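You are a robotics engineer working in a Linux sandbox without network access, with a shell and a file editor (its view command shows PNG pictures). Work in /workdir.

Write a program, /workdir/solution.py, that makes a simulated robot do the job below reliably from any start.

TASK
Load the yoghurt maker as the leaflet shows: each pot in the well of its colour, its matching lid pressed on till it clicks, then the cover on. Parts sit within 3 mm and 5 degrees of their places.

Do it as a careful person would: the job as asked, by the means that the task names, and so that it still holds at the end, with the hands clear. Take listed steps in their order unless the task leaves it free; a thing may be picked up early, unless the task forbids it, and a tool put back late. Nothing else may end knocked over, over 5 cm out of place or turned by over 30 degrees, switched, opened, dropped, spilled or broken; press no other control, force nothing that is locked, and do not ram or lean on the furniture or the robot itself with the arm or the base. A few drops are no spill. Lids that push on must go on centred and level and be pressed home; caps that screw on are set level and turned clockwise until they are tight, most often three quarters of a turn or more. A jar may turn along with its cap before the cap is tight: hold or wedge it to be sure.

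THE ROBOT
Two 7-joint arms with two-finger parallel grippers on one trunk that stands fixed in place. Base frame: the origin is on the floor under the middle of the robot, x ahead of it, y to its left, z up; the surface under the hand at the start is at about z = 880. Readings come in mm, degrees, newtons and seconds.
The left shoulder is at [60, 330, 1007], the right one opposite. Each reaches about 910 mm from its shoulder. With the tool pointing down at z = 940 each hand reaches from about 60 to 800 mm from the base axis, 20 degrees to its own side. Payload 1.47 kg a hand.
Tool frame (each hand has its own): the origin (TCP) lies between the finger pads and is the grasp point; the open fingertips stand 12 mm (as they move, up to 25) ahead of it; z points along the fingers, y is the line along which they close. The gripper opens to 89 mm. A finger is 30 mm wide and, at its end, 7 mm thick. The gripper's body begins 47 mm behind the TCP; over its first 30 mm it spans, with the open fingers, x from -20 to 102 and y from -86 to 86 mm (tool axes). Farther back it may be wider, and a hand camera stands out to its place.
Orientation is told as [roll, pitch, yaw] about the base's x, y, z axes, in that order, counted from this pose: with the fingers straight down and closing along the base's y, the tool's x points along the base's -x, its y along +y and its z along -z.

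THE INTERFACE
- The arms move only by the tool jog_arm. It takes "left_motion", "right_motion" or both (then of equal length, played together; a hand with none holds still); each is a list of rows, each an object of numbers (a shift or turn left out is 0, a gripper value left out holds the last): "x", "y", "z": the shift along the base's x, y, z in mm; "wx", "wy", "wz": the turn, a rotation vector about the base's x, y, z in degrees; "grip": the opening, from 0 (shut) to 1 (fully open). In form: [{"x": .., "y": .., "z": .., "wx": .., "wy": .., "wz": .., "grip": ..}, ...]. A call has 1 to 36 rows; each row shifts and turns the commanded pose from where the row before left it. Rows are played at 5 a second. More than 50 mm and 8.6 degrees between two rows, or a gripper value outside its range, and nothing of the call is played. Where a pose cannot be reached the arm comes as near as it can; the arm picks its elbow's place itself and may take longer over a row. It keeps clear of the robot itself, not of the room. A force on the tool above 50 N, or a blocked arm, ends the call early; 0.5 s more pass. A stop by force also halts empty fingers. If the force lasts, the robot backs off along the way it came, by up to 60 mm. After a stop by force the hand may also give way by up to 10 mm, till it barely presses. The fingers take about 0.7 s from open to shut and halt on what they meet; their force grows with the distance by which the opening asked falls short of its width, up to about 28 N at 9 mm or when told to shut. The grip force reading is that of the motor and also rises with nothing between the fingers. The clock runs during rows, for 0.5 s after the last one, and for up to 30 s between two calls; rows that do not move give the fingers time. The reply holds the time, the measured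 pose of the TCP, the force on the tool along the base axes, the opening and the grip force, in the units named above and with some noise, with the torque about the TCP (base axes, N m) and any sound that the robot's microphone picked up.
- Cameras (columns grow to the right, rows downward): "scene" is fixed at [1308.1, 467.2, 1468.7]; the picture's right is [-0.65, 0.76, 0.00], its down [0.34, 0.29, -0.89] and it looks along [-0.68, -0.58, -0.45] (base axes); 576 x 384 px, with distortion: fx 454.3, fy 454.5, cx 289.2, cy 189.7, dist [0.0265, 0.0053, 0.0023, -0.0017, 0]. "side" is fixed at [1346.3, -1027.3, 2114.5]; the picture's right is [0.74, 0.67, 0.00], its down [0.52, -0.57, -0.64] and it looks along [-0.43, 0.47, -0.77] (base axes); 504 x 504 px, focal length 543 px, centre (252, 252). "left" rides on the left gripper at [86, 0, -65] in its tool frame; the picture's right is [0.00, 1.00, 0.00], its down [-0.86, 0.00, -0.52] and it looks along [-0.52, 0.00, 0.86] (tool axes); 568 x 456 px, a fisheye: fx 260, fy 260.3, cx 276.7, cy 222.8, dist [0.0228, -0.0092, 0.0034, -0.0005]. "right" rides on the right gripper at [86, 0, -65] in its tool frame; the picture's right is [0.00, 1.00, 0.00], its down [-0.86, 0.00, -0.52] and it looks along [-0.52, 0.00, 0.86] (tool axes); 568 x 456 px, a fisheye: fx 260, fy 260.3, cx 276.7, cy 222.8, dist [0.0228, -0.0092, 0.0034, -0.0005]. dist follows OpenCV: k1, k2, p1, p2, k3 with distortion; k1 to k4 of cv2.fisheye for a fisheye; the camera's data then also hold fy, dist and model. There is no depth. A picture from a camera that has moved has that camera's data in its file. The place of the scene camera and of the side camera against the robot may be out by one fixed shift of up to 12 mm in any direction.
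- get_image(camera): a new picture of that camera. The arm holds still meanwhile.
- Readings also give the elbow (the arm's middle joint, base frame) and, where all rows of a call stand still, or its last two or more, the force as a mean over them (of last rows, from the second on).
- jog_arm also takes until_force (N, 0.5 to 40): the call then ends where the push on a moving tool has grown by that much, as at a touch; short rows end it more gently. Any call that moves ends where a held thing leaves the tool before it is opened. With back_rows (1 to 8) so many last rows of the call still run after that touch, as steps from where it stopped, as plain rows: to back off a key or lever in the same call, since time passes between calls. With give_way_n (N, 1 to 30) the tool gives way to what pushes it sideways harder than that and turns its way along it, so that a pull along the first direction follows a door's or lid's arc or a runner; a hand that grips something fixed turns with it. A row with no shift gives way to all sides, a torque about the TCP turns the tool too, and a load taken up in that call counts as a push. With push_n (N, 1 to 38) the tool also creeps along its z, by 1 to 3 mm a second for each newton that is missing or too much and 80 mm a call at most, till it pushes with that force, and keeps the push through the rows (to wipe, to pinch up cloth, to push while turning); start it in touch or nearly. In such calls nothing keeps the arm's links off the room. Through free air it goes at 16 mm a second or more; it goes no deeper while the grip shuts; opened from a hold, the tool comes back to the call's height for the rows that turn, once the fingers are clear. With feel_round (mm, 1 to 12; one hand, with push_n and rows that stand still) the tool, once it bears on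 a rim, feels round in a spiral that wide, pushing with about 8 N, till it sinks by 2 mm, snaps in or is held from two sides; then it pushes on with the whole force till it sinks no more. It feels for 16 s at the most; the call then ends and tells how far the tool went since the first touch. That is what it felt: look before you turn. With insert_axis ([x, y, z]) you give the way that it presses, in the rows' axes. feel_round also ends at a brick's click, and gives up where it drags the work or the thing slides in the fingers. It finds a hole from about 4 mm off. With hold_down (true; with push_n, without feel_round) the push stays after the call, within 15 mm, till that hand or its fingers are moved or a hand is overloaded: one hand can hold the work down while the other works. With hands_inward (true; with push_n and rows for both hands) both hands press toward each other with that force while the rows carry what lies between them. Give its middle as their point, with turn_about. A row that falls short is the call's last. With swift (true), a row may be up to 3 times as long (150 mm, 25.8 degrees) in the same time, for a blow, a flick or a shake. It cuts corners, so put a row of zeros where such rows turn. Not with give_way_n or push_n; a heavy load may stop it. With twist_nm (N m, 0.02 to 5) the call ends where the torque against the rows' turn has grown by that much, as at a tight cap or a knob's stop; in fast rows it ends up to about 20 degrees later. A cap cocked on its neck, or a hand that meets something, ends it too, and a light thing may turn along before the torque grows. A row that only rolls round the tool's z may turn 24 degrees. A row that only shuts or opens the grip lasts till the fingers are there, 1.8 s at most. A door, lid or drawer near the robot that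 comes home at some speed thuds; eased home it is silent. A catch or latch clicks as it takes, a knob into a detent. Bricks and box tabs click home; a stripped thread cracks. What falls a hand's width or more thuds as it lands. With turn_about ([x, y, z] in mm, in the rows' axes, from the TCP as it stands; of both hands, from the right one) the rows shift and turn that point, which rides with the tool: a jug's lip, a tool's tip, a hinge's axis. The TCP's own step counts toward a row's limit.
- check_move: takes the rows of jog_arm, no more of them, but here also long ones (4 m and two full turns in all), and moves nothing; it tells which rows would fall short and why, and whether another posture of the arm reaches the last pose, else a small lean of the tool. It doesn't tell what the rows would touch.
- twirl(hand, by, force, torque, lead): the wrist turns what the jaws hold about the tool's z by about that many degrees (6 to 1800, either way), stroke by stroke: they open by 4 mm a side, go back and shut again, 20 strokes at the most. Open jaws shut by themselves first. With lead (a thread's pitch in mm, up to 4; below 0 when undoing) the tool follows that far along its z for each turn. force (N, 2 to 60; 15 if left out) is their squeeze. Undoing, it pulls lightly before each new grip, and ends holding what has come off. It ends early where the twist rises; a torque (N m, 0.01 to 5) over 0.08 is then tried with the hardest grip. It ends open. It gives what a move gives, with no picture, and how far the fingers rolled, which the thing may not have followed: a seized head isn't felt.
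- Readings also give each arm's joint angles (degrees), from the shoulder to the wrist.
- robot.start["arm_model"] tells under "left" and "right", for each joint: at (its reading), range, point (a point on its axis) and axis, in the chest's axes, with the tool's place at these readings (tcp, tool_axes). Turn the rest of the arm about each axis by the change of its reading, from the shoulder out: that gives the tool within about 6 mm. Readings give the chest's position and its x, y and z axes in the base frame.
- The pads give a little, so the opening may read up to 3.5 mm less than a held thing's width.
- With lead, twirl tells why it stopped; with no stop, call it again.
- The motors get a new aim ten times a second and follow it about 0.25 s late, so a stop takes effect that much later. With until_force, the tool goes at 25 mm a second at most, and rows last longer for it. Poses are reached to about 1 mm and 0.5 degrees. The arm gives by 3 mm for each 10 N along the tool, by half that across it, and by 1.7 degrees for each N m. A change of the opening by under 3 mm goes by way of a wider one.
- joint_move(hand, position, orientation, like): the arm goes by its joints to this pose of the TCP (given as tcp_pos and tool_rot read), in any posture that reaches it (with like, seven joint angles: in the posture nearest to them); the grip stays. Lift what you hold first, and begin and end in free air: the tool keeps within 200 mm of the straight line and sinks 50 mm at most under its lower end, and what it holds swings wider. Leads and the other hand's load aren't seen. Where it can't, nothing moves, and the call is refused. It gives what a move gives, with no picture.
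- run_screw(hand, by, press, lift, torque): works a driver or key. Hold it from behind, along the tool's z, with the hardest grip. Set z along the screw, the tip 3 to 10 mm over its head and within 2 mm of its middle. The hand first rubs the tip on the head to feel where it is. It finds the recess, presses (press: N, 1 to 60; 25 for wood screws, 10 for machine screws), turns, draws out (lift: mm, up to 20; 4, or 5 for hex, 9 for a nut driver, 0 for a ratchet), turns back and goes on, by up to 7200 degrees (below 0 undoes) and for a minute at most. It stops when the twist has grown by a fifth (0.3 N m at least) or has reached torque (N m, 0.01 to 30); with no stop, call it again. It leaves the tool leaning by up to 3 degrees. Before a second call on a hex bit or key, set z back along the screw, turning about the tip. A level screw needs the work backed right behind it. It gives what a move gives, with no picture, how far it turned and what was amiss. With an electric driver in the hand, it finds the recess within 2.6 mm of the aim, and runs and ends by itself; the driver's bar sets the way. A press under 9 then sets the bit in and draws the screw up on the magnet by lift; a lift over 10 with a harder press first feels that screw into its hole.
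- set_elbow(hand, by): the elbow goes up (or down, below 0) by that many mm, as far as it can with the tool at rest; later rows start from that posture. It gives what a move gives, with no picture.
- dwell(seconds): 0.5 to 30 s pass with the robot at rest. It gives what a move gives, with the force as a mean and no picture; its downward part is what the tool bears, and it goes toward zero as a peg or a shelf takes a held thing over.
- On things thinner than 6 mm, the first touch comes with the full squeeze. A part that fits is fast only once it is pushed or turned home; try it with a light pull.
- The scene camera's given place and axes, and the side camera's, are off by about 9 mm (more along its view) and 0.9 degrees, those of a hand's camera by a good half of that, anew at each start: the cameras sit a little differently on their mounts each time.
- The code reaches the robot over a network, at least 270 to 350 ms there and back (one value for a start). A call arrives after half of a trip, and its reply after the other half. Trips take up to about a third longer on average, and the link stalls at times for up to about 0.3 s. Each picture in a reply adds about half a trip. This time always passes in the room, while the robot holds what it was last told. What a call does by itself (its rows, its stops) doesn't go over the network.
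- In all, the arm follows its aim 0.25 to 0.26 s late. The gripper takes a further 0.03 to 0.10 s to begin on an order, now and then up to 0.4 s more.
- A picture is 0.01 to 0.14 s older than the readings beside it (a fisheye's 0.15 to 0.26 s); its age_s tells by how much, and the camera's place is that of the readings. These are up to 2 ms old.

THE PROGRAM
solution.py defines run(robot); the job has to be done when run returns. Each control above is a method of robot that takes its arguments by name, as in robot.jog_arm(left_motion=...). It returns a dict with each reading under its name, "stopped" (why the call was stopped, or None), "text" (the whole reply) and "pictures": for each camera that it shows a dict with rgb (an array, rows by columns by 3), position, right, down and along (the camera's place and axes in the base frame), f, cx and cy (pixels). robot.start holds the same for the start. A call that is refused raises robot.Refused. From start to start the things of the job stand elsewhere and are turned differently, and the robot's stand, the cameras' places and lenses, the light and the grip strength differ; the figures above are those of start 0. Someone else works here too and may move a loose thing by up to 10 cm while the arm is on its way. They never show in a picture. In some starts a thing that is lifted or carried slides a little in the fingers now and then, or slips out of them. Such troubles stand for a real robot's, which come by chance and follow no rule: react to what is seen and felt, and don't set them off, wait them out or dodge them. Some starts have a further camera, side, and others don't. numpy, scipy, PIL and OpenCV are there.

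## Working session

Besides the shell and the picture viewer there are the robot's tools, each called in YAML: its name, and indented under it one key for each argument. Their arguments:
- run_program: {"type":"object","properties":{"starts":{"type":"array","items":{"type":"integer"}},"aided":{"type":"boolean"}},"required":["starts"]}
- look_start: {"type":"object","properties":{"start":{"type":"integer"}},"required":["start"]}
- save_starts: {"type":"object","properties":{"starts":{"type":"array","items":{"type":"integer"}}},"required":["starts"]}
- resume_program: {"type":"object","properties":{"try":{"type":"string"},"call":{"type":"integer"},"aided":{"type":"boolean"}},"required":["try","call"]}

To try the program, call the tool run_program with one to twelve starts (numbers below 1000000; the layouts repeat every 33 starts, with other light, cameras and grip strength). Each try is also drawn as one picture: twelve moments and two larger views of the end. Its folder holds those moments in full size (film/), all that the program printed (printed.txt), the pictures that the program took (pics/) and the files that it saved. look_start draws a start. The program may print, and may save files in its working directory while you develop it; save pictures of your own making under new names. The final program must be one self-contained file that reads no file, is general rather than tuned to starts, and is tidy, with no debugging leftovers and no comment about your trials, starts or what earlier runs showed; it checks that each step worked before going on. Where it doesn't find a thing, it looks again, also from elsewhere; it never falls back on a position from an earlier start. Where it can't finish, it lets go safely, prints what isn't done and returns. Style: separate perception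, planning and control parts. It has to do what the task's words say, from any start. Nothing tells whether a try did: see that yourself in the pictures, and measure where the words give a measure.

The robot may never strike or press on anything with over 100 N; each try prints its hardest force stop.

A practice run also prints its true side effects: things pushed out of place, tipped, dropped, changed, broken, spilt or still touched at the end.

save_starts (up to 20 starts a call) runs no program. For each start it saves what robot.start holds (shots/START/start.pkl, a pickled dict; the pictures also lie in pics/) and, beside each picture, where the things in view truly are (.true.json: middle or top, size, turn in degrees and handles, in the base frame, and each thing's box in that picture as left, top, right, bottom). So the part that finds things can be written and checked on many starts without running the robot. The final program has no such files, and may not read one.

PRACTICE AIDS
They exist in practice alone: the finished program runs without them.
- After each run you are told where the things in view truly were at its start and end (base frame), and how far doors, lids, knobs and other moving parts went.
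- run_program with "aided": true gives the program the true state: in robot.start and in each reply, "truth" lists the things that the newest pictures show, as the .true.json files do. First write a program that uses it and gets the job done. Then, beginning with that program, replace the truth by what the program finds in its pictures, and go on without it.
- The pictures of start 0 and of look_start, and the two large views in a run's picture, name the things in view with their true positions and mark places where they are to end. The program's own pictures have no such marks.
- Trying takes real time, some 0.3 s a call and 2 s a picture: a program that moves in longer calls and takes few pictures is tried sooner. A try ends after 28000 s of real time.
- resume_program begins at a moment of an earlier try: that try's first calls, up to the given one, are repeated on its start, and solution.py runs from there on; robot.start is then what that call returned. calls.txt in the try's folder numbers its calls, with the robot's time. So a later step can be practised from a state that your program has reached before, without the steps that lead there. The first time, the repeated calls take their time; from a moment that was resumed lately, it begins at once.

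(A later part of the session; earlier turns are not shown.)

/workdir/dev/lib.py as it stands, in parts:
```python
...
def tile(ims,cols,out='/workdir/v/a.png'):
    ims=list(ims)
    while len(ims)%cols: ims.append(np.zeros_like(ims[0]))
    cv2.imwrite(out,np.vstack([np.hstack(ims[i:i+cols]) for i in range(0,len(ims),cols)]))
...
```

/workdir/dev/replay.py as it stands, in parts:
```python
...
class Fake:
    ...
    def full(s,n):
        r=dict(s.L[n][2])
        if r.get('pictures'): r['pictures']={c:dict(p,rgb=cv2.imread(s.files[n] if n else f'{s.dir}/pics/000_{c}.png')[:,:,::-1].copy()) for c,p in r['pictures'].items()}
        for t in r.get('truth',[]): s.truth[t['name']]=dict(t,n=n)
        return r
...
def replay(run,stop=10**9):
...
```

```bash
cd /workdir; for r in 2 3 12 19; do (V= timeout 560 python3 dev/replay.py 010_start$r > /tmp/rep$r.txt 2>&1 &) ; done; sleep 2; python3 dev/show.py 010_start3 | grep -n -v "pic" | grep -E "left the tool|leant|stopp|block|short|thud|TOUCH" | cut -c1-260 | head -60
```

```text
80:80 232 l 8 d [ -0.2   1.2 -13.3] p [322.3 -13.1 941.9] e [ 0.1 -1.   7.7] [-0.4, 15.9, -12.5] F [-0.2, 0.3, -2.7] g 55.2 4.0 TOUCH
96:96 270 r 13 d [  0.6  -0.6 -33.6] p [ 719.4 -292.8  964.7] e [ 0.2 -0.2 12.1] [0.0, -4.4, -33.8] F [-0.7, 0.0, -2.3] g 55.1 7.0 TOUCH
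110:110 305 l 9 d [ -1.4   2.2 -14.5] p [318.7 -11.8 939. ] e [ 0.7 -0.3  8.8] [-0.5, -4.0, -12.7] F [0.0, -0.1, -2.2] g 56.2 4.0 TOUCH
127:127 343 r 13 d [ -0.7  -0.7 -33.6] p [ 720.2 -365.3  962.6] e [ 0.5 -0.9 12.7] [0.0, -4.4, -48.9] F [-0.5, 0.7, -1.2] g 56.0 7.0 TOUCH
140:140 374 r 9 d [  1.7  -0.2 -14.1] p [313.4 -12.2 941. ] e [-0.6 -0.5  8.4] [0.1, -24.1, 10.8] F [-0.2, 0.1, -2.7] g 55.7 4.0 TOUCH
154:154 404 r 13 d [ -0.7   0.9 -33.7] p [ 658.7 -400.7  960.5] e [ 0.6  0.6 12.2] [0.3, -0.2, -107.1] F [-0.1, 0.8, -1.9] g 55.2 7.0 TOUCH
169:169 440 l 8 d [  0.5  -0.7 -13.1] p [316.2 -11.8 939.4] e [-0.4 -0.7  8.6] [0.0, -3.7, -12.7] F [-0.2, 1.0, -1.8] g 55.7 4.0 TOUCH
181:181 465 r 8 d [ 0.4 -0.5 91.5] p [ 316.5  -12.  1027.9] e [-0.1 -0.2 -0.3] [0.6, -0.2, 10.9] F [0.6, 0.4, 1.0] g 0.0 stopped in row 8 (right hand): the held thing left the tool; the commanded pose is now the measured one
208:208 536 r 13 d [ -0.5   0.5 -34.3] p [ 657.9 -257.8  961.4] e [ 0.1 -0.4 12.7] [0.5, -0.4, -32.9] F [-0.9, -0.2, -1.4] g 55.2 7.0 TOUCH
215:215 550 r 10 d [  0.8  -0.4 -41.2] p [ 742.3 -145.3  983.6] e [-0.1 -0.  34.9] [0.3, -16.0, -16.5] F [-1.6, -0.1, 1.4] g 66.8 5.0 TOUCH
259:259 677 r 8 d [  0.7   0.9 -12.5] p [322.9 -10.8 942.3] e [ 0.2 -0.5  8.3] [0.1, 15.9, 11.3] F [-0.7, 0.6, -1.9] g 55.0 4.0 TOUCH
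272:272 710 r 9 d [ -0.2  -0.3 -38. ] p [ 596.2 -293.2 1010.3] e [ 0.5 -0.6 21.6] [-0.2, -0.2, -107.9] F [-0.8, -1.0, -2.9] g 49.4 5.0 TOUCH
278:278 726 r 9 d [ -0.4  -0.5 -39.5] p [ 595.3 -295.9 1012.3] e [-0.  -0.4 17. ] [0.2, 17.4, -114.1] F [0.0, 0.0, -2.3] g 49.4 5.0 TOUCH
282:282 735 r 9 d [ -0.   -0.3 -37.9] p [ 595.5 -294.5 1012.9] e [ 0.1  0.4 18.1] [0.1, 17.6, -111.2] F [0.5, 0.4, -1.9] g 49.4 5.0 TOUCH
286:286 749 r 19 d [ -0.1   0.3 -86.2] p [320.9 -11.7 973.6] e [ 0.  -0.2 27.7] [0.3, 17.6, 11.0] F [-0.4, -0.3, -1.3] g 49.4 5.0 TOUCH
334:334 885 r 13 d [ -0.4  -0.1 -33.1] p [ 596.5 -295.3  959.9] e [ 1.1 -0.4 12.2] [-0.1, -0.4, -107.9] F [0.1, 0.4, -2.4] g 55.2 7.0 TOUCH
349:349 916 r 13 d [ -0.5   0.8 -34.8] p [ 595.4 -364.3  960.9] e [ 1.  -0.  12.3] [-0.1, -8.0, -49.6] F [0.4, 0.3, -1.6] g 55.2 7.0 TOUCH
363:363 942 r 10 d [  0.3   0.2 -26.1] p [ 720.7 -293.8  991.5] e [ 0.6 -0.4 12.6] [0.2, -3.9, -45.7] F [-0.4, 0.0, 0.2] g 57.8 7.0 heard: snap TOUCH
364:364 944 r 14 d [ -0.6   0.4 -25.6] p [ 720.3 -293.8  991.4] e [ 0.2 -0.4 25.5] [0.3, -3.9, -45.7] F [-0.5, -0.5, 0.4] g 57.8 14.0 TOUCH
378:378 970 r 10 d [  0.   -0.2 -25.4] p [ 719.  -367.1  989.8] e [-0.5  0.1 11.6] [-0.2, 5.2, -130.0] F [-0.1, -0.7, -0.8] g 57.0 7.0 heard: snap TOUCH
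379:379 972 r 14 d [  0.5  -0.1 -24.6] p [ 719.6 -367.5  989.4] e [ 0.1 -0.3 24.2] [0.0, 5.1, -130.0] F [-0.6, 0.5, 1.7] g 57.0 14.0 TOUCH
394:394 1004 r 10 d [  0.3   0.6 -25.3] p [ 658.5 -400.8  990.6] e [-0.1  0.6 12.7] [0.0, 0.3, -167.0] F [0.1, -0.2, -0.5] g 56.7 7.0 heard: snap TOUCH
395:395 1006 r 14 d [  0.1  -0.6 -25.7] p [ 659.1 -401.2  990.6] e [ 0.5  0.2 25.7] [-0.2, 0.4, -167.0] F [-0.3, -0.1, -0.1] g 56.7 14.0 TOUCH
410:410 1036 r 10 d [  0.5  -0.4 -24.7] p [ 657.4 -257.7  990. ] e [ 0.5  0.4 12.1] [-0.4, -0.4, -168.0] F [0.2, -0.2, 0.4] g 56.8 7.0 heard: snap TOUCH
411:411 1038 r 14 d [ -0.5  -0.4 -25.1] p [ 657.  -257.6  989.6] e [ 0.1  0.5 24.7] [-0.8, -0.2, -168.1] F [-0.9, -0.2, 0.9] g 56.8 14.0 TOUCH
426:426 1066 r 10 d [ -1.1  -0.9 -24.4] p [ 595.5 -294.2  989.7] e [ 0.2 -0.2 11.9] [0.1, 0.2, -108.1] F [-0.3, -0.2, 0.3] g 57.6 7.0 heard: snap TOUCH
427:427 1068 r 14 d [ -0.2   0.2 -24.9] p [ 595.7 -294.2  989.6] e [ 0.4 -0.2 24.8] [0.3, 0.4, -108.1] F [-0.7, -1.1, 0.6] g 57.6 14.0 TOUCH
441:441 1095 r 10 d [  0.7   0.5 -24.5] p [ 597.2 -365.6  989.8] e [ 1.3  0.2 12.1] [0.0, -0.6, -49.7] F [0.0, 0.0, -0.2] g 57.1 7.0 heard: snap TOUCH
442:442 1098 r 14 d [ -1.3  -0.2 -25.1] p [ 597.1 -365.7  989.7] e [ 1.2  0.1 25. ] [0.1, -0.6, -49.7] F [-0.3, 0.2, 0.8] g 57.1 14.0 TOUCH
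456:456 1130 r 25 d [ -0.4   0.6 -71. ] p [ 659.5 -330.3 1023.5] e [ 1.2 -0.5 11.6] [0.2, -2.9, -40.0] F [-0.7, 1.2, -2.3] g 35.7 7.0 TOUCH
```

View /workdir/runs/010_start3/film.png

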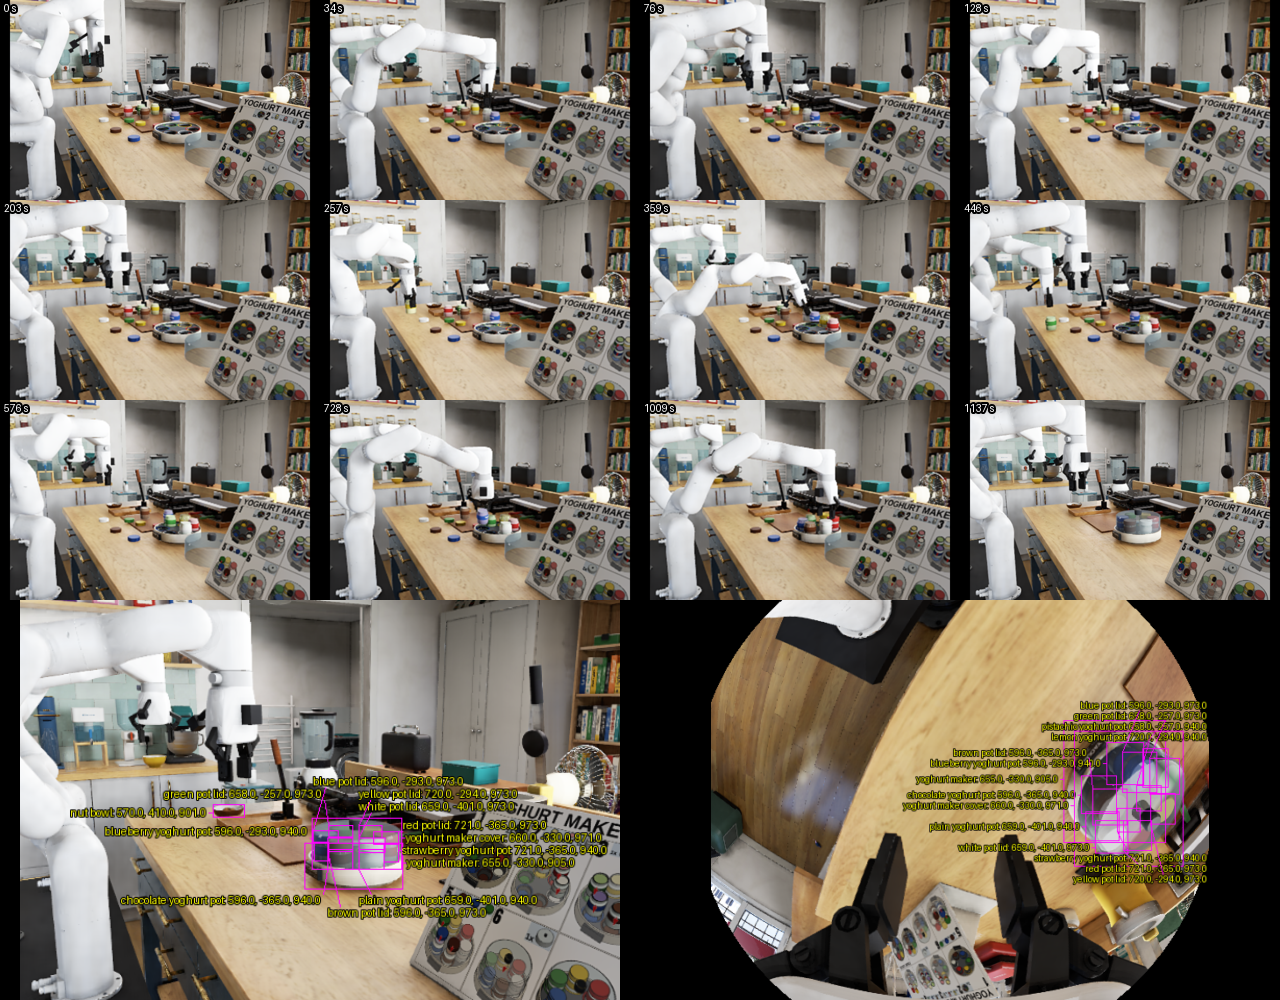

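```bash
cd /workdir; python3 dev/show.py 010_start3 176 182 | cut -c1-220; echo; python3 dev/show.py 010_start3 209 217 | cut -c1-220; echo; python3 dev/show.py 010_start3 246 305 | cut -c1-220
```

```text
176 454 r 12 d [ -21.5  409.8 -140.9] p [ 321.5  -10.6 1025.5] e [ 2.5  0.9 -2.4] [-0.2, 0.0, 11.0] F [0.0, 0.2, 0.3] g 67.4
177 pic right
178 458 r 12 d [ -2.5  -0.3 -50.4] p [316.6 -11.4 976.6] e [-2.4 -0.5  1.5] [-0.2, 0.0, 11.0] F [-0.7, -0.2, 0.5] g 67.4 5.0
179 461 r 10 d [ -0.1  -0.4 -40.1] p [316.1 -11.3 936.3] e [-0.4  0.5 -0.2] [-0.2, 0.0, 10.9] F [-1.0, -0.4, -1.3] g 67.4 5.0
180 463 r 1 d [0 0 0] p [316.2 -11.3 936.7] e [0.1 0.  0.4] [0.2, 0.3, 10.9] F [0.4, 0.1, 1.5] g 55.5
181 465 r 8 d [ 0.4 -0.5 91.5] p [ 316.5  -12.  1027.9] e [-0.1 -0.2 -0.3] [0.6, -0.2, 10.9] F [0.6, 0.4, 1.0] g 0.0 stopped in row 8 (right hand): the held thing left the tool; the commanded pose is now the measured one
182 468 r 12 d [  24.1 -409.8  141.7] p [ 339.2 -420.7 1169.3] e [-1.4  1.1 -0.3] [0.1, 0.1, -58.0] F [0.4, -0.3, -1.1] g 0.0

209 538 r 1 d [0 0 0] p [ 658.1 -257.8  961.6] e [0.2 0.  0.2] [0.6, -0.4, -33.4] F [-0.2, -0.2, -0.5] g 66.1
210 540 r 6 d [ 0.   0.  67.7] p [ 657.8 -258.  1029.2] e [-0.3 -0.2 -0.1] [0.6, -0.4, -33.4] F [0.6, -0.8, 0.3] g 66.1
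211 pic right
212 546 r 6 d [ 84.7 112.6   2.4] p [ 742.3 -144.  1030.8] e [-0.2  1.4 -0.8] [0.1, -16.0, -16.4] F [-0.2, 0.4, 1.1] g 66.1
213 pic right
214 549 r 10 d [ -0.2  -0.1 -41.7] p [ 741.6 -144.9  989.9] e [-0.5 -0.8  0.8] [0.2, -16.0, -16.5] F [0.0, -0.5, -0.4] g 66.1 5.0
215 550 r 10 d [  0.8  -0.4 -41.2] p [ 742.3 -145.3  983.6] e [-0.1 -0.  34.9] [0.3, -16.0, -16.5] F [-1.6, -0.1, 1.4] g 66.8 5.0 TOUCH
216 552 r 5 d [ 0.2 -0.  47.8] p [ 741.5 -145.6 1029.3] e [-1.  -0.3 -2.1] [-0.2, -15.9, -15.8] F [0.5, 0.2, -0.1] g 66.3
217 556 r 14 d [-401.8 -276.6  138.2] p [ 340.6 -422.  1168.1] e [0.9 0.2 0.6] [-0.1, 0.1, -57.7] F [0.1, -0.4, -0.3] g 66.3

246 618 r 6 d [ 13.4 193.4  -0. ] p [ 537.4  -55.1 1098.1] e [-0.2  0.8 -1.2] [0.0, 0.2, -35.4] F [0.5, -0.1, -0.3] g 88.4
247 pic right
248 620 r 6 d [-161.   -28.6   -0.2] p [ 375.3  -82.8 1097.4] e [-1.1  0.9 -0.5] [0.3, -0.2, -27.3] F [-0.4, 0.5, 0.1] g 88.4
249 pic right
250 655 r 17 d [356.9 -12.1 -68.7] p [ 732.9  -96.5 1029. ] e [ 0.7 -1.6  0.3] [0.1, 15.9, -131.9] F [0.1, -0.2, 0.4] g 66.4
251 pic right
252 658 r 10 d [ -0.8  -0.3 -41.3] p [731.  -96.5 988.6] e [-1.1  0.3  0.9] [0.1, 15.9, -131.9] F [-0.6, -0.4, -0.6] g 66.4 5.0
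253 661 r 10 d [  0.4  -0.5 -40.2] p [731.8 -96.  949.1] e [0.4 1.  0.7] [0.1, 15.9, -131.9] F [1.5, 0.0, -0.3] g 66.4 5.0
254 663 r 1 d [0 0 0] p [732.  -96.1 949.6] e [ 0.2 -0.1  0.5] [0.2, 16.0, -131.6] F [0.4, -0.2, 2.4] g 56.1
255 666 r 7 d [-0.4 -1.  81.4] p [ 730.8  -98.3 1028.8] e [-0.8 -1.2 -2.2] [0.0, 16.2, -131.2] F [0.0, 0.7, -2.6] g 55.5
256 670 r 19 d [-407.3   87.     0. ] p [ 325.4  -10.3 1029.5] e [1.9 1.  0.7] [-0.3, 16.1, 11.3] F [0.2, 0.3, -2.7] g 55.0
257 pic right
258 675 r 18 d [ -1.4  -0.3 -83.6] p [322.  -11.2 946.5] e [-2.  -0.6  0.6] [-0.3, 16.1, 11.2] F [-0.5, -0.3, -0.9] g 55.0 5.0
259 677 r 8 d [  0.7   0.9 -12.5] p [322.9 -10.8 942.3] e [ 0.2 -0.5  8.3] [0.1, 15.9, 11.3] F [-0.7, 0.6, -1.9] g 55.0 4.0 TOUCH
260 679 r 1 d [0 0 0] p [323.4 -11.9 942.7] e [ 0.5 -1.1  0.4] [0.1, 15.9, 11.3] F [0.7, -0.8, 0.0] g 67.0
261 681 r 8 d [ 0.   0.  90.9] p [ 322.7  -10.9 1032.7] e [-0.7  1.  -0.9] [0.1, 15.8, 11.3] F [-0.1, 0.0, 0.3] g 67.0
262 pic right
263 687 r 17 d [-2.9 -0.8 -5.8] p [ 320.1  -13.5 1026.6] e [ 0.3 -1.8 -0.3] [0.2, -0.4, -94.6] F [0.9, -0.3, 0.6] g 67.0
264 pic right
265 691 r 11 d [  0.2   0.  -49.9] p [319.  -12.6 976.4] e [-1.3  0.9 -0.3] [0.2, -0.4, -94.5] F [0.4, 0.1, -0.2] g 67.0 5.0
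266 693 r 9 d [  1.2   1.  -39.9] p [320.7 -11.6 936.7] e [ 0.5 -0.   0.2] [-0.1, 0.2, -94.1] F [-0.7, -0.3, -0.4] g 67.0 5.0
267 695 r 1 d [0 0 0] p [320.5 -11.6 937.1] e [-0.2  0.   0.4] [-0.1, 0.2, -94.1] F [-0.5, 0.9, -0.2] g 56.0
268 698 r 8 d [-0.4 -0.  90.8] p [ 320.3  -12.3 1027.8] e [ 0.2 -0.7 -0.1] [-0.1, -0.2, -94.1] F [0.1, -0.4, -1.8] g 49.4
269 699 r 0 d [0 0 0] p [ 320.3  -12.3 1027.6] e [ 0.   0.  -0.2] [-0.1, -0.2, -94.1] F [0.4, -0.1, -1.9] g 49.4 right 200.0 right hand out of reach, approached as far as the arm can: row 1
270 703 r 16 d [ 275.7 -281.2   -0.1] p [ 595.9 -292.3 1026.7] e [-0.1  1.2 -0.8] [-0.1, -0.1, -108.0] F [-0.2, 0.4, -2.0] g 49.4
271 pic right
272 710 r 9 d [ -0.2  -0.3 -38. ] p [ 596.2 -293.2 1010.3] e [ 0.5 -0.6 21.6] [-0.2, -0.2, -107.9] F [-0.8, -1.0, -2.9] g 49.4 5.0 TOUCH
273 711 r 3 d [-0.4 -0.6 17.1] p [ 596.7 -294.9 1028.2] e [ 0.9 -1.1  0.8] [-0.1, 0.4, -108.0] F [-0.5, -0.2, -2.6] g 49.4
274 712 r 2 d [0. 0. 0.] p [ 597.2 -293.8 1027.2] e [ 0.5  1.1 -1. ] [-0.1, 0.4, -107.9] F [0.4, 1.1, -1.8] g 49.4
275 pic right
276 719 r 8 d [-0.3 -1.1  6.2] p [ 595.7 -295.  1034.8] e [-1.2 -0.1  1.4] [0.1, 16.5, -114.1] F [-2.1, 0.2, -1.8] g 49.4
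277 pic right
278 726 r 9 d [ -0.4  -0.5 -39.5] p [ 595.3 -295.9 1012.3] e [-0.  -0.4 17. ] [0.2, 17.4, -114.1] F [0.0, 0.0, -2.3] g 49.4 5.0 TOUCH
279 728 r 3 d [-0.2  0.6 19.7] p [ 595.3 -294.8 1032.4] e [0.2 0.5 0.4] [0.1, 17.4, -114.1] F [-0.8, -0.6, -2.7] g 49.4
280 729 r 2 d [ 0.1 -0.   0. ] p [ 595.4 -294.6 1032.7] e [0.  0.2 0.3] [0.1, 17.6, -111.2] F [-0.7, 0.1, -2.5] g 49.4
281 pic right
282 735 r 9 d [ -0.   -0.3 -37.9] p [ 595.5 -294.5 1012.9] e [ 0.1  0.4 18.1] [0.1, 17.6, -111.2] F [0.5, 0.4, -1.9] g 49.4 5.0 TOUCH
283 737 r 3 d [-0.3 -1.2 19.2] p [ 593.9 -295.8 1031.8] e [-1.3 -0.1 -0.3] [0.2, 17.6, -110.6] F [-0.3, -0.4, -2.0] g 49.4
284 741 r 17 d [-273.6  284.5    0. ] p [ 321.   -11.8 1032.1] e [ 0.7 -0.5  0.3] [0.3, 17.6, 11.1] F [0.2, 0.4, -2.3] g 49.4
285 pic right
286 749 r 19 d [ -0.1   0.3 -86.2] p [320.9 -11.7 973.6] e [ 0.  -0.2 27.7] [0.3, 17.6, 11.0] F [-0.4, -0.3, -1.3] g 49.4 5.0 TOUCH
287 751 r 5 d [ 0.5  0.8 58.3] p [ 323.   -11.9 1031. ] e [ 1.6 -1.  -0.9] [-0.2, 18.3, 10.9] F [0.2, -0.1, -3.3] g 49.4
288 752 r 0 d [0 0 0] p [ 322.9  -11.9 1030.9] e [-0.1  0.  -0.1] [-0.2, 18.3, 10.9] F [-0.8, 0.1, -2.1] g 49.4 right 200.0 right hand out of reach, approached as far as the arm can: row 1
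289 758 r 22 d [  17.9 -410.1  138.6] p [ 339.7 -421.5 1170.7] e [-1.1  0.5  1.2] [-0.2, 0.2, -57.8] F [0.1, -0.8, -2.8] g 49.4
290 pic left
291 761 l 8 d [ 182.3 -172.4  -29.8] p [ 518.5  248.7 1142.7] e [ 0.9 -0.4  0.4] [-0.1, 0.1, 19.8] F [0.3, 0.1, 0.0] g 88.9
292 pic left
293 763 l 6 d [  14.  -193.7   -0.2] p [ 531.3   53.6 1142.5] e [-1.2 -1.4 -0. ] [0.1, -0.2, -0.3] F [0.4, 0.8, 0.1] g 88.9
294 pic left
295 766 l 6 d [-161.5   28.6    0.2] p [ 367.1   85.7 1142.5] e [-2.7  3.5 -0.2] [0.2, -0.1, -8.3] F [-0.7, -0.9, 0.3] g 88.9
296 pic left
297 769 l 10 d [-27.5 335.3  28.4] p [ 340.7  421.  1169.5] e [ 1.1  0.  -1.4] [-0.3, 0.0, 57.9] F [0.4, -0.1, -0.7] g 88.9
298 pic right
299 772 r 8 d [182.4 172.3 -29.9] p [ 522.8 -248.9 1142. ] e [ 1.  -0.8  1.2] [-0.1, 0.3, -20.0] F [-0.3, -0.5, -0.2] g 88.6
300 pic right
301 775 r 6 d [ 13.4 193.8   0.2] p [ 536.1  -53.4 1139.9] e [-0.1  1.7 -2.3] [-0.1, 0.4, 0.1] F [0.2, 1.1, 0.0] g 88.6
302 pic right
303 777 r 6 d [-161.3  -28.6    0. ] p [ 373.3  -81.6 1139. ] e [-1.5  0.4 -0.9] [0.0, 0.3, 7.9] F [-0.3, -0.4, -1.0] g 88.6
304 pic right
305 802 r 0 d [0 0 0] p [ 373.6  -81.5 1139.1] e [0.3 0.1 0.1] [0.0, 0.4, 7.9] F [0.2, 0.0, -1.0] g 88.6 right 200.0 right hand out of reach, approached as far as the arm can: row 1
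```

```bash
sleep 400; cat /tmp/rep3.txt | grep -v " maker" | cut -c1-150 | head -70
```

```text
(no output)
```

```bash
sleep 60; ps aux | grep replay | head; wc /tmp/rep*.txt; top -bn1 | head -15
```

```text
agent     3583  0.0  0.0   7696  3264 ?        S    21:55   0:00 timeout 560 python3 dev/replay.py 010_start3
agent     3674  0.0  0.0   4320  2616 ?        S    22:03   0:00 grep replay
  104  1540  7003 /tmp/rep12.txt
   95  1388  6306 /tmp/rep19.txt
   94  1372  6185 /tmp/rep2.txt
    0     0     0 /tmp/rep3.txt
  293  4300 19494 total
top - 22:03:43 up  3:44,  0 users,  load average: 1.08, 1.81, 1.23
Tasks: 73 total, 2 running, 71 sleep, 0 d-sleep, 0 stopped, 0 zombie
%Cpu(s): 47.8 us,  2.2 sy,  0.0 ni, 37.0 id,  2.2 wa,  0.0 hi,  0.0 si, 10.9 st 
MiB Mem :   3987.3 total,   3143.9 free,    704.5 used,    359.7 buff/cache     
MiB Swap:      0.0 total,      0.0 free,      0.0 used.   3282.8 avail Mem 

  PID USER      PR  NI    VIRT    RES    SHR S  %CPU  %MEM     TIME+ COMMAND
 3586 agent     20   0  927272 429196  58996 R  88.4  10.5   5:47.90 python3.13
  441 root      20   0   22924  17220   5544 S   4.9   0.4   3:17.84 python3.13
    1 root      10 -10   67628  13096   9816 S   0.0   0.3   0:55.40 process_a+
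    2 root      20   0       0      0      0 S   0.0   0.0   0:00.00 kthreadd
    3 root      20   0       0      0      0 S   0.0   0.0   0:00.00 pool_work+
    4 root       0 -20       0      0      0 I   0.0   0.0   0:00.00 kworker/R+
    5 root       0 -20       0      0      0 I   0.0   0.0   0:00.00 kworker/R+
    6 root       0 -20       0      0      0 I   0.0   0.0   0:00.00 kworker/R+
```

```bash
sleep 45; for r in 3; do grep -v " maker q" /tmp/rep$r.txt | cut -c1-130 | sed -n 20,62p; done; echo; grep -E "NONE|found" /tmp/rep2.txt /tmp/rep12.txt /tmp/rep19.txt; grep " hand" /tmp/rep2.txt /tmp/rep12.txt /tmp/rep19.txt | cut -c6-130
```

```text
130 sight red pot OK q 0.94 d [ 0.5 -0.7 -0. ] err [0.1 1.5 1.3] tilt 0.0/0
red pot after release [ 0.5 -0.7 -0. ]
130 plan white pot right cost 3.7 pitch -24 swing 40 spot
132 sight white pot OK q 0.93 d [ 0.4 -0.2 -0.1] err [-0.2  1.4  1.7] tilt 0.0/0
138  hand white pot OK q 0.86 d [-0.7 -0.3  0.2] err [-0.4  0.9  1.3] tilt 0.4/0
143 sight white pot OK q 0.86 d [-0.5  0.9  0. ] err [-0.5  0.9  1.4] tilt 0.0/0
143 plan white pot right cost 0.5 pitch 0 swing 40 
145 sight white pot OK q 0.85 d [-0.2 -0.  -0. ] err [-0.6  0.8  1.4] tilt 0.0/0
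151  hand white pot OK q 0.90 d [-0.1 -0.   0.1] err [0.6 0.8 1.5] tilt 1.1/1
157 sight white pot OK q 0.87 d [ 0.3  0.8 -0. ] err [-0.4  0.8  1.3] tilt 0.0/0
white pot after release [ 0.3  0.8 -0. ]
157 plan green pot left cost 1.7 pitch -4 swing 91 spot
161 sight green pot OK q 0.91 d [-0.5  1.1  0.1] err [-0.4  2.5  1.5] tilt 0.0/0
167  hand green pot OK q 0.92 d [ 1.5  1.  -0.2] err [2.3 1.  1.6] tilt 0.4/0
172 sight green pot OK q 0.89 d [-1.  -0.6 -0. ] err [2.  1.4 1.3] tilt 0.0/0
172 plan green pot right cost 0.4 pitch 0 swing 40 
177 sight green pot OK q 0.85 d [-2.6 -0.5 -0. ] err [-0.5  0.8  1.3] tilt 0.0/0
green pot: it slipped out of the fingers; looking again
197 found mounts [ 1.2 -3.4  3.6 -0.1 -0.1  0.4] [ 1.2 -1.3 10.2 -0.2  0.1 -0.5]
197 plan green pot right cost 0.4 pitch 0 swing 40 
199 sight green pot OK q 0.89 d [-0.9 -0.8 -0. ] err [0.4 0.8 1.5] tilt 0.0/0
205  hand green pot OK q 1.00 d [ 0.1 -0.2 -0.5] err [-0.   1.4  1.5] tilt 0.4/0
211 sight green pot OK q 0.83 d [ 0.5 -0.1  0. ] err [-0.6  1.1  1.4] tilt 0.0/0
green pot after release [ 0.5 -0.1  0. ]
211 plan blue pot right cost 2.7 pitch -16 swing 31 spot
213 sight blue pot OK q 0.92 d [-0.2 -0.3 -0.1] err [-0.5  1.3  1.2] tilt 0.0/0
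blue pot: the fingers did not get round it; looking again
232 found cover mounts [ 1.2 -3.4  3.6 -0.1 -0.1  0.4] [ 1.2 -1.3 10.2 -0.2  0.1 -0.5]
249 found mounts [ 1.2 -3.4  3.6 -0.1 -0.1  0.4] [ 1.2 -1.3 10.2 -0.2  0.1 -0.5]
249 plan blue pot right cost 3.4 pitch 16 swing 151 spot
251 sight blue pot OK q 0.96 d [-0.5 -0.3 -0. ] err [-0.6  1.1  1.1] tilt 0.0/0
257  hand blue pot OK q 0.88 d [ 1.3  0.3 -2.3] err [0.2 0.8 1.8] tilt 0.6/0
262 sight blue pot OK q 0.92 d [-0.3 -0.7 -0.1] err [-0.3  1.3  1.3] tilt 0.0/0
262 plan blue pot right cost 0.8 pitch 0 swing 145 
264 sight blue pot OK q 0.95 d [ 0.2 -0.  -0. ] err [-0.1  1.3  1.2] tilt 0.0/0
271  hand blue pot NONE q 0.44 d [ 0.5 -2.4 -2.3] err [ 0.8  1.9 33. ] tilt 7.5/1
275  hand blue pot OK q 0.50 d [ -5.2 -15.6  -4.1] err [-2.7 -5.5 30.4] tilt 15.9/1
277  hand blue pot OK q 0.48 d [-0.3 -0.3  1.6] err [ -6.8 -11.2  29. ] tilt 0.8/15
281  hand blue pot NONE q 0.43 d [ 6.1 15.1 -6.1] err [-3.9 -7.2 21.2] tilt 17.0/15
285  hand blue pot OK q 0.48 d [ 1.   0.2 -0. ] err [14.3  2.4 28.6] tilt 0.6/15
blue pot: its spot on the bench is taken; looking again
304 found cover mounts [ 1.2 -3.4  3.6 -0.1 -0.1  0.4] [ 1.2 -1.3 10.2 -0.2  0.1 -0.5]
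322 found mounts [ 1.2 -3.4  3.6 -0.1 -0.1  0.4] [ 1.2 -1.3 10.2 -0.2  0.1 -0.5]

/tmp/rep2.txt:32 found mounts [-3.7 -4.6  3.2  0.6 -0.4 -0.1] [-1.5  7.8 -3.2  0.4  0.4  0. ]
/tmp/rep2.txt:167 sight red lid NONE q 0.43 d [ 0.3 -0.7  0.1] err [0.4 0.1 1.4] tilt 12.5/17
/tmp/rep2.txt:185 found mounts [-3.7 -4.6  3.2  0.6 -0.4 -0.1] [-1.5  7.8 -3.2  0.4  0.4  0. ]
/tmp/rep12.txt:32 found mounts [-1.7 -1.7  3.   0.3 -0.1  0.6] [-2.1  0.8  4.8 -0.1 -0.1 -0.2]
/tmp/rep12.txt:226 sight white lid NONE q 0.42 d [1.2 1.3 0. ] err [1.2 0.3 1.8] tilt 0.0/0
/tmp/rep12.txt:242 found mounts [-1.7 -1.7  3.   0.3 -0.1  0.6] [-2.1  0.8  4.8 -0.1 -0.1 -0.2]
/tmp/rep19.txt:33 found mounts [ 6.   2.  -0.7  0.7  0.3 -0.1] [-1.   3.3  4.7 -0.3 -0.1 -0.2]
rep2.txt:40  hand white pot OK q 0.73 d [ 1.   0.9 -0. ] err [2.8 1.5 0.8] tilt 0.5/0
rep2.txt:54  hand white pot OK q 0.83 d [ 0.6 -0.3  1.5] err [-0.2  1.2  1.6] tilt 0.7/0
rep2.txt:68  hand red pot OK q 0.94 d [ 0.5  0.2 -0.7] err [0.1 0.5 0.9] tilt 0.4/0
rep2.txt:83  hand yellow pot OK q 0.98 d [ 1.9  0.4 -0.4] err [1.9 0.4 2.2] tilt 0.5/0
rep2.txt:98  hand brown pot OK q 0.93 d [ 0.6  1.1 -1. ] err [1.5 0.9 2.5] tilt 0.4/0
rep2.txt:113  hand brown pot OK q 0.82 d [ 0.7 -2.4  0. ] err [0.3 0.2 1.4] tilt 0.7/1
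rep2.txt:127  hand blue pot OK q 0.93 d [ 1.3 -0.8 -0. ] err [0.4 0.7 1. ] tilt 0.3/0
rep2.txt:142  hand green pot OK q 0.94 d [-1.1 -0.7 -1.4] err [-1.   2.2  1. ] tilt 0.8/1
rep2.txt:158  hand white lid OK q 0.84 d [ 0.3 -0.6  2.6] err [-0.3 -0.3  2.2] tilt 0.9/1
rep2.txt:193  hand red lid OK q 0.90 d [0.8 0.2 0.4] err [0.3 0.3 1.2] tilt 6.3/7
rep2.txt:195  hand red lid OK q 0.85 d [-0.1  0.1  0.2] err [0.9 0.3 1.7] tilt 1.0/1
rep2.txt:210  hand yellow lid OK q 0.93 d [-0.9 -1.1  0.1] err [-1.3 -0.3  0.5] tilt 1.0/1
rep2.txt:225  hand brown lid OK q 0.87 d [-0.3 -0.2 -0.9] err [-1.7 -1.1 -0.2] tilt 3.1/5
rep2.txt:240  hand blue lid OK q 0.90 d [ 0.5 -0.4 -0.1] err [ 0.4 -0.2  2. ] tilt 0.4/0
rep2.txt:255  hand green lid OK q 0.83 d [ 0.4 -1.2 -1.3] err [ 0.1 -0.4  1. ] tilt 0.9/1
rep2.txt:271  hand cover OK q 0.70 d [ 1.  -0.6  1.9] err [ 0.1 -0.1  0.7] tilt 0.3/1
rep12.txt:40  hand yellow pot OK q 0.98 d [-0.5 -0.6 -0.5] err [ 0.  -1.   3.1] tilt 1.1/1
rep12.txt:55  hand yellow pot OK q 0.98 d [-0.7  0.6  0.7] err [ 0.1 -0.3  1.9] tilt 0.2/0
rep12.txt:69  hand red pot OK q 0.88 d [-0.3 -1.1 -1.7] err [0.2 0.1 1.3] tilt 1.5/2
rep12.txt:84  hand white pot OK q 0.84 d [ 0.5 -1.5 -0.4] err [ 0.2 -0.6  3.6] tilt 0.5/1
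rep12.txt:99  hand white pot OK q 0.91 d [0.5 1.4 0.5] err [0.6 0.  2.1] tilt 0.5/0
rep12.txt:114  hand green pot OK q 0.95 d [-0.9 -0.9  1.4] err [-0.9 -1.1  3.3] tilt 0.2/0
rep12.txt:130  hand blue pot OK q 0.94 d [-0.4 -0.8  0.9] err [-0.8 -0.6  3.5] tilt 0.5/0
rep12.txt:145  hand blue pot OK q 0.96 d [0.6 0.2 0.7] err [ 0.2 -0.7  1.5] tilt 0.4/0
rep12.txt:160  hand brown pot OK q 0.92 d [-1.6 -0.8  1.5] err [-0.  -0.6  3.5] tilt 0.2/0
rep12.txt:175  hand brown pot OK q 0.88 d [-0.4  1.1  0.1] err [0.1 0.2 1.2] tilt 0.3/1
rep12.txt:189  hand yellow lid OK q 0.95 d [-0.2  0.6  0.5] err [ 0.1 -0.1  1.9] tilt 0.5/0
rep12.txt:205  hand red lid OK q 0.97 d [-0.  -0.4  5.9] err [-0.9 -1.3  0.8] tilt 1.2/1
rep12.txt:221  hand white lid OK q 0.90 d [-0.8 -1.2 -0.3] err [ 0.4 -1.3  3.1] tilt 0.5/0
rep12.txt:250  hand white lid OK q 0.95 d [-4.2 -1.3  1.5] err [-0.5 -0.7  1.1] tilt 5.5/5
rep12.txt:252  hand white lid OK q 0.95 d [ 0.1 -0.1 -0. ] err [ 0.1 -1.2  2. ] tilt 0.4/1
rep12.txt:268  hand green lid OK q 0.97 d [-2.2  0.8  2. ] err [ 0.2 -0.3  1.7] tilt 0.2/0
rep12.txt:283  hand blue lid OK q 0.90 d [-0.1 -1.3 -1.3] err [-0.1 -1.8  1.3] tilt 0.5/0
rep12.txt:299  hand brown lid OK q 0.90 d [ 1.  -0.7  0.4] err [-0.2 -0.1  1.7] tilt 0.5/0
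rep12.txt:314  hand cover OK q 0.71 d [0.1 0.2 0.6] err [ 0.7 -0.4  1.8] tilt 0.3/0
rep19.txt:41  hand yellow pot OK q 0.93 d [-0.5  1.1 -0.7] err [1.1 0.8 1.8] tilt 0.3/0
rep19.txt:56  hand yellow pot OK q 0.96 d [-0.4  0.4  1.4] err [-0.5  0.9  1. ] tilt 0.2/0
rep19.txt:72  hand red pot OK q 0.98 d [-0.4  1.6 -0.2] err [1.4 0.5 1.4] tilt 0.7/1
rep19.txt:87  hand red pot OK q 0.96 d [ 0.5 -0.2 -0.8] err [0.4 0.5 1.4] tilt 0.4/0
rep19.txt:101  hand white pot OK q 0.87 d [-0.7  0.1 -0.4] err [-0.   0.4  0.8] tilt 0.2/0
rep19.txt:114  hand white pot OK q 0.87 d [ 0.4 -0.  -0.4] err [0.1 0.5 1.3] tilt 0.5/0
rep19.txt:129  hand green pot OK q 0.95 d [ 0.8 -0.4 -0.2] err [-0.4  1.   1.1] tilt 0.4/1
rep19.txt:143  hand blue pot OK q 0.90 d [-0.1 -0.4 -0.1] err [0.3 0.6 0.5] tilt 0.6/0
rep19.txt:158  hand brown pot OK q 0.92 d [0.3 1.3 0.7] err [0.7 0.7 2.2] tilt 0.6/0
rep19.txt:174  hand brown pot OK q 0.93 d [ 0.8 -0.4 -1. ] err [-0.4  0.5  0.7] tilt 0.4/0
rep19.txt:188  hand yellow lid OK q 0.95 d [-0.  -0.1  0.8] err [0.1 0.4 1.5] tilt 0.9/1
rep19.txt:203  hand red lid OK q 0.93 d [-0.7 -0.9 -1.7] err [-0.4 -0.5  0.5] tilt 1.0/0
rep19.txt:218  hand white lid OK q 0.90 d [ 2.1  0.2 -1.1] err [-0.6 -0.1  1.6] tilt 1.0/1
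rep19.txt:234  hand green lid OK q 0.95 d [-0.5  0.3 -0.2] err [0.7 0.8 1.2] tilt 0.2/0
rep19.txt:249  hand blue lid OK q 0.93 d [ 0.3  0.2 -0.2] err [ 0.3 -0.1  1.4] tilt 0.4/0
rep19.txt:264  hand brown lid OK q 0.87 d [0.3 0.1 0.1] err [ 0.6 -0.   1.3] tilt 0.7/0
rep19.txt:279  hand cover OK q 0.73 d [-0.4  0.7  1. ] err [0.2 1.  1.1] tilt 0.4/0
```

```bash
cd /workdir; cat > dev/pk.py <<'EOF'
"""Replay a run once and cache all fits (views dropped) for offline work."""
import sys,pickle; sys.path.insert(0,'/workdir/dev')
import replay
EOF
rm dev/pk.py; grep -E "^(19[0-9]|20[0-9]|22[0-9]|24[0-9]|25[0-9]) " /tmp/rep12.txt | cut -c1-140; python3 dev/show.py 010_start12 197 206 | cut -c1-200; python3 - <<'EOF'
import sys; sys.path.insert(0,'/workdir/dev')
from lib import *
import replay
ims=[]
for run,ns in (('010_start12',(199,226,244)),('010_start2',(167,)),('010_start3',(271,285))):
    F=replay.Fake(run)
    for n in ns:
        r=F.full(n)
        if r.get('pictures'): ims.append(list(r['pictures'].values())[0]['rgb'][:,:,::-1])
        else: print(run,n,'no pic')
tile(ims,3)
EOF
```

```text
196 sight yellow lid OK q 0.81 d [ 0.6 -1.3  0.1] err [ 0.3 -0.6  1.8] tilt 0.0/0
196 plan red lid right cost 1.3 pitch 0 swing 40 
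198 sight red lid OK q 0.90 d [ 0.1 -0.4 -0.1] err [-0.1  0.   2.6] tilt 0.0/0
205  hand red lid OK q 0.97 d [-0.  -0.4  5.9] err [-0.9 -1.3  0.8] tilt 1.2/1
205  maker q 0.86 [-0.3 -0.5 -0. ] [ 607.9 -180.8  881.5] 29.97
221  hand white lid OK q 0.90 d [-0.8 -1.2 -0.3] err [ 0.4 -1.3  3.1] tilt 0.5/0
226 sight white lid NONE q 0.42 d [1.2 1.3 0. ] err [1.2 0.3 1.8] tilt 0.0/0
242  maker q 0.80 [0.4 0.3 0.2] [ 608.3 -180.5  881.8] 29.96
242 found mounts [-1.7 -1.7  3.   0.3 -0.1  0.6] [-2.1  0.8  4.8 -0.1 -0.1 -0.2]
242 plan white lid right cost 0.8 pitch -4 swing 40 
244 sight white lid OK q 0.53 d [-4.5 -1.1  0. ] err [-2.7 -0.5  1.6] tilt 4.9/0
250  hand white lid OK q 0.95 d [-4.2 -1.3  1.5] err [-0.5 -0.7  1.1] tilt 5.5/5
250  maker q 0.81 [-0.6  0.1 -0. ] [ 607.7 -180.4  881.5] 29.99
252  hand white lid OK q 0.95 d [ 0.1 -0.1 -0. ] err [ 0.1 -1.2  2. ] tilt 0.4/1
252  maker q 0.78 [ 0.4 -0.2  0.2] [ 608.1 -180.6  881.8] 29.96
259 sight white lid OK q 0.85 d [-0.7  0.1 -0. ] err [-0.6 -0.6  1.7] tilt 0.0/0
259 plan green lid right cost 1.0 pitch -8 swing 40 
197 461 r 19 d [-259.5  290.1  -65.4] p [412.1 146.4 950.2] e [1.3 1.2 0. ] [-0.2, 0.1, 13.1] F [-0.2, 0.1, 0.5] g 68.8
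198 pic right
199 464 r 7 d [  0.3  -0.3 -27.8] p [411.8 145.2 922.9] e [-0.6 -0.9  0.5] [-0.2, 0.1, 13.1] F [-0.5, -0.2, 0.1] g 68.8 5.0
200 466 r 5 d [  0.4  -0.8 -16.8] p [412.8 144.4 905.7] e [ 0.6 -0.  -0.4] [0.2, -0.2, 13.5] F [-0.5, -0.4, -0.3] g 68.8 5.0
201 468 r 1 d [0 0 0] p [412.7 144.4 905.6] e [-0.1  0.  -0.1] [0.2, -0.1, 13.5] F [0.2, -0.8, -0.6] g 56.9
202 469 r 4 d [-0.6  0.  44.5] p [410.6 144.3 949.3] e [-1.5 -0.1 -0.8] [0.0, 0.2, 13.5] F [-0.4, -0.7, 1.1] g 56.9
203 470 r 0 d [0 0 0] p [410.7 144.3 949.1] e [ 0.1  0.  -0.2] [0.0, 0.2, 13.5] F [0.8, 0.4, -0.4] g 56.9 right 200.0 right hand out of reach, approached as far as the arm can: row 1
204 476 r 22 d [ 260.1 -360.2   66.4] p [ 669.9 -216.7 1016.7] e [-0.9 -0.8  1.2] [-0.1, 0.0, -131.4] F [0.5, -0.3, -0.4] g 56.5
205 pic right
206 478 r 4 d [ -0.7  -0.5 -11. ] p [ 669.6 -216.5 1005.5] e [ 0.4  0.7 -0.2] [0.0, 1.4, -131.4] F [-0.4, 0.0, -0.1] g 56.5 5.0
010_start12 199 no pic
```

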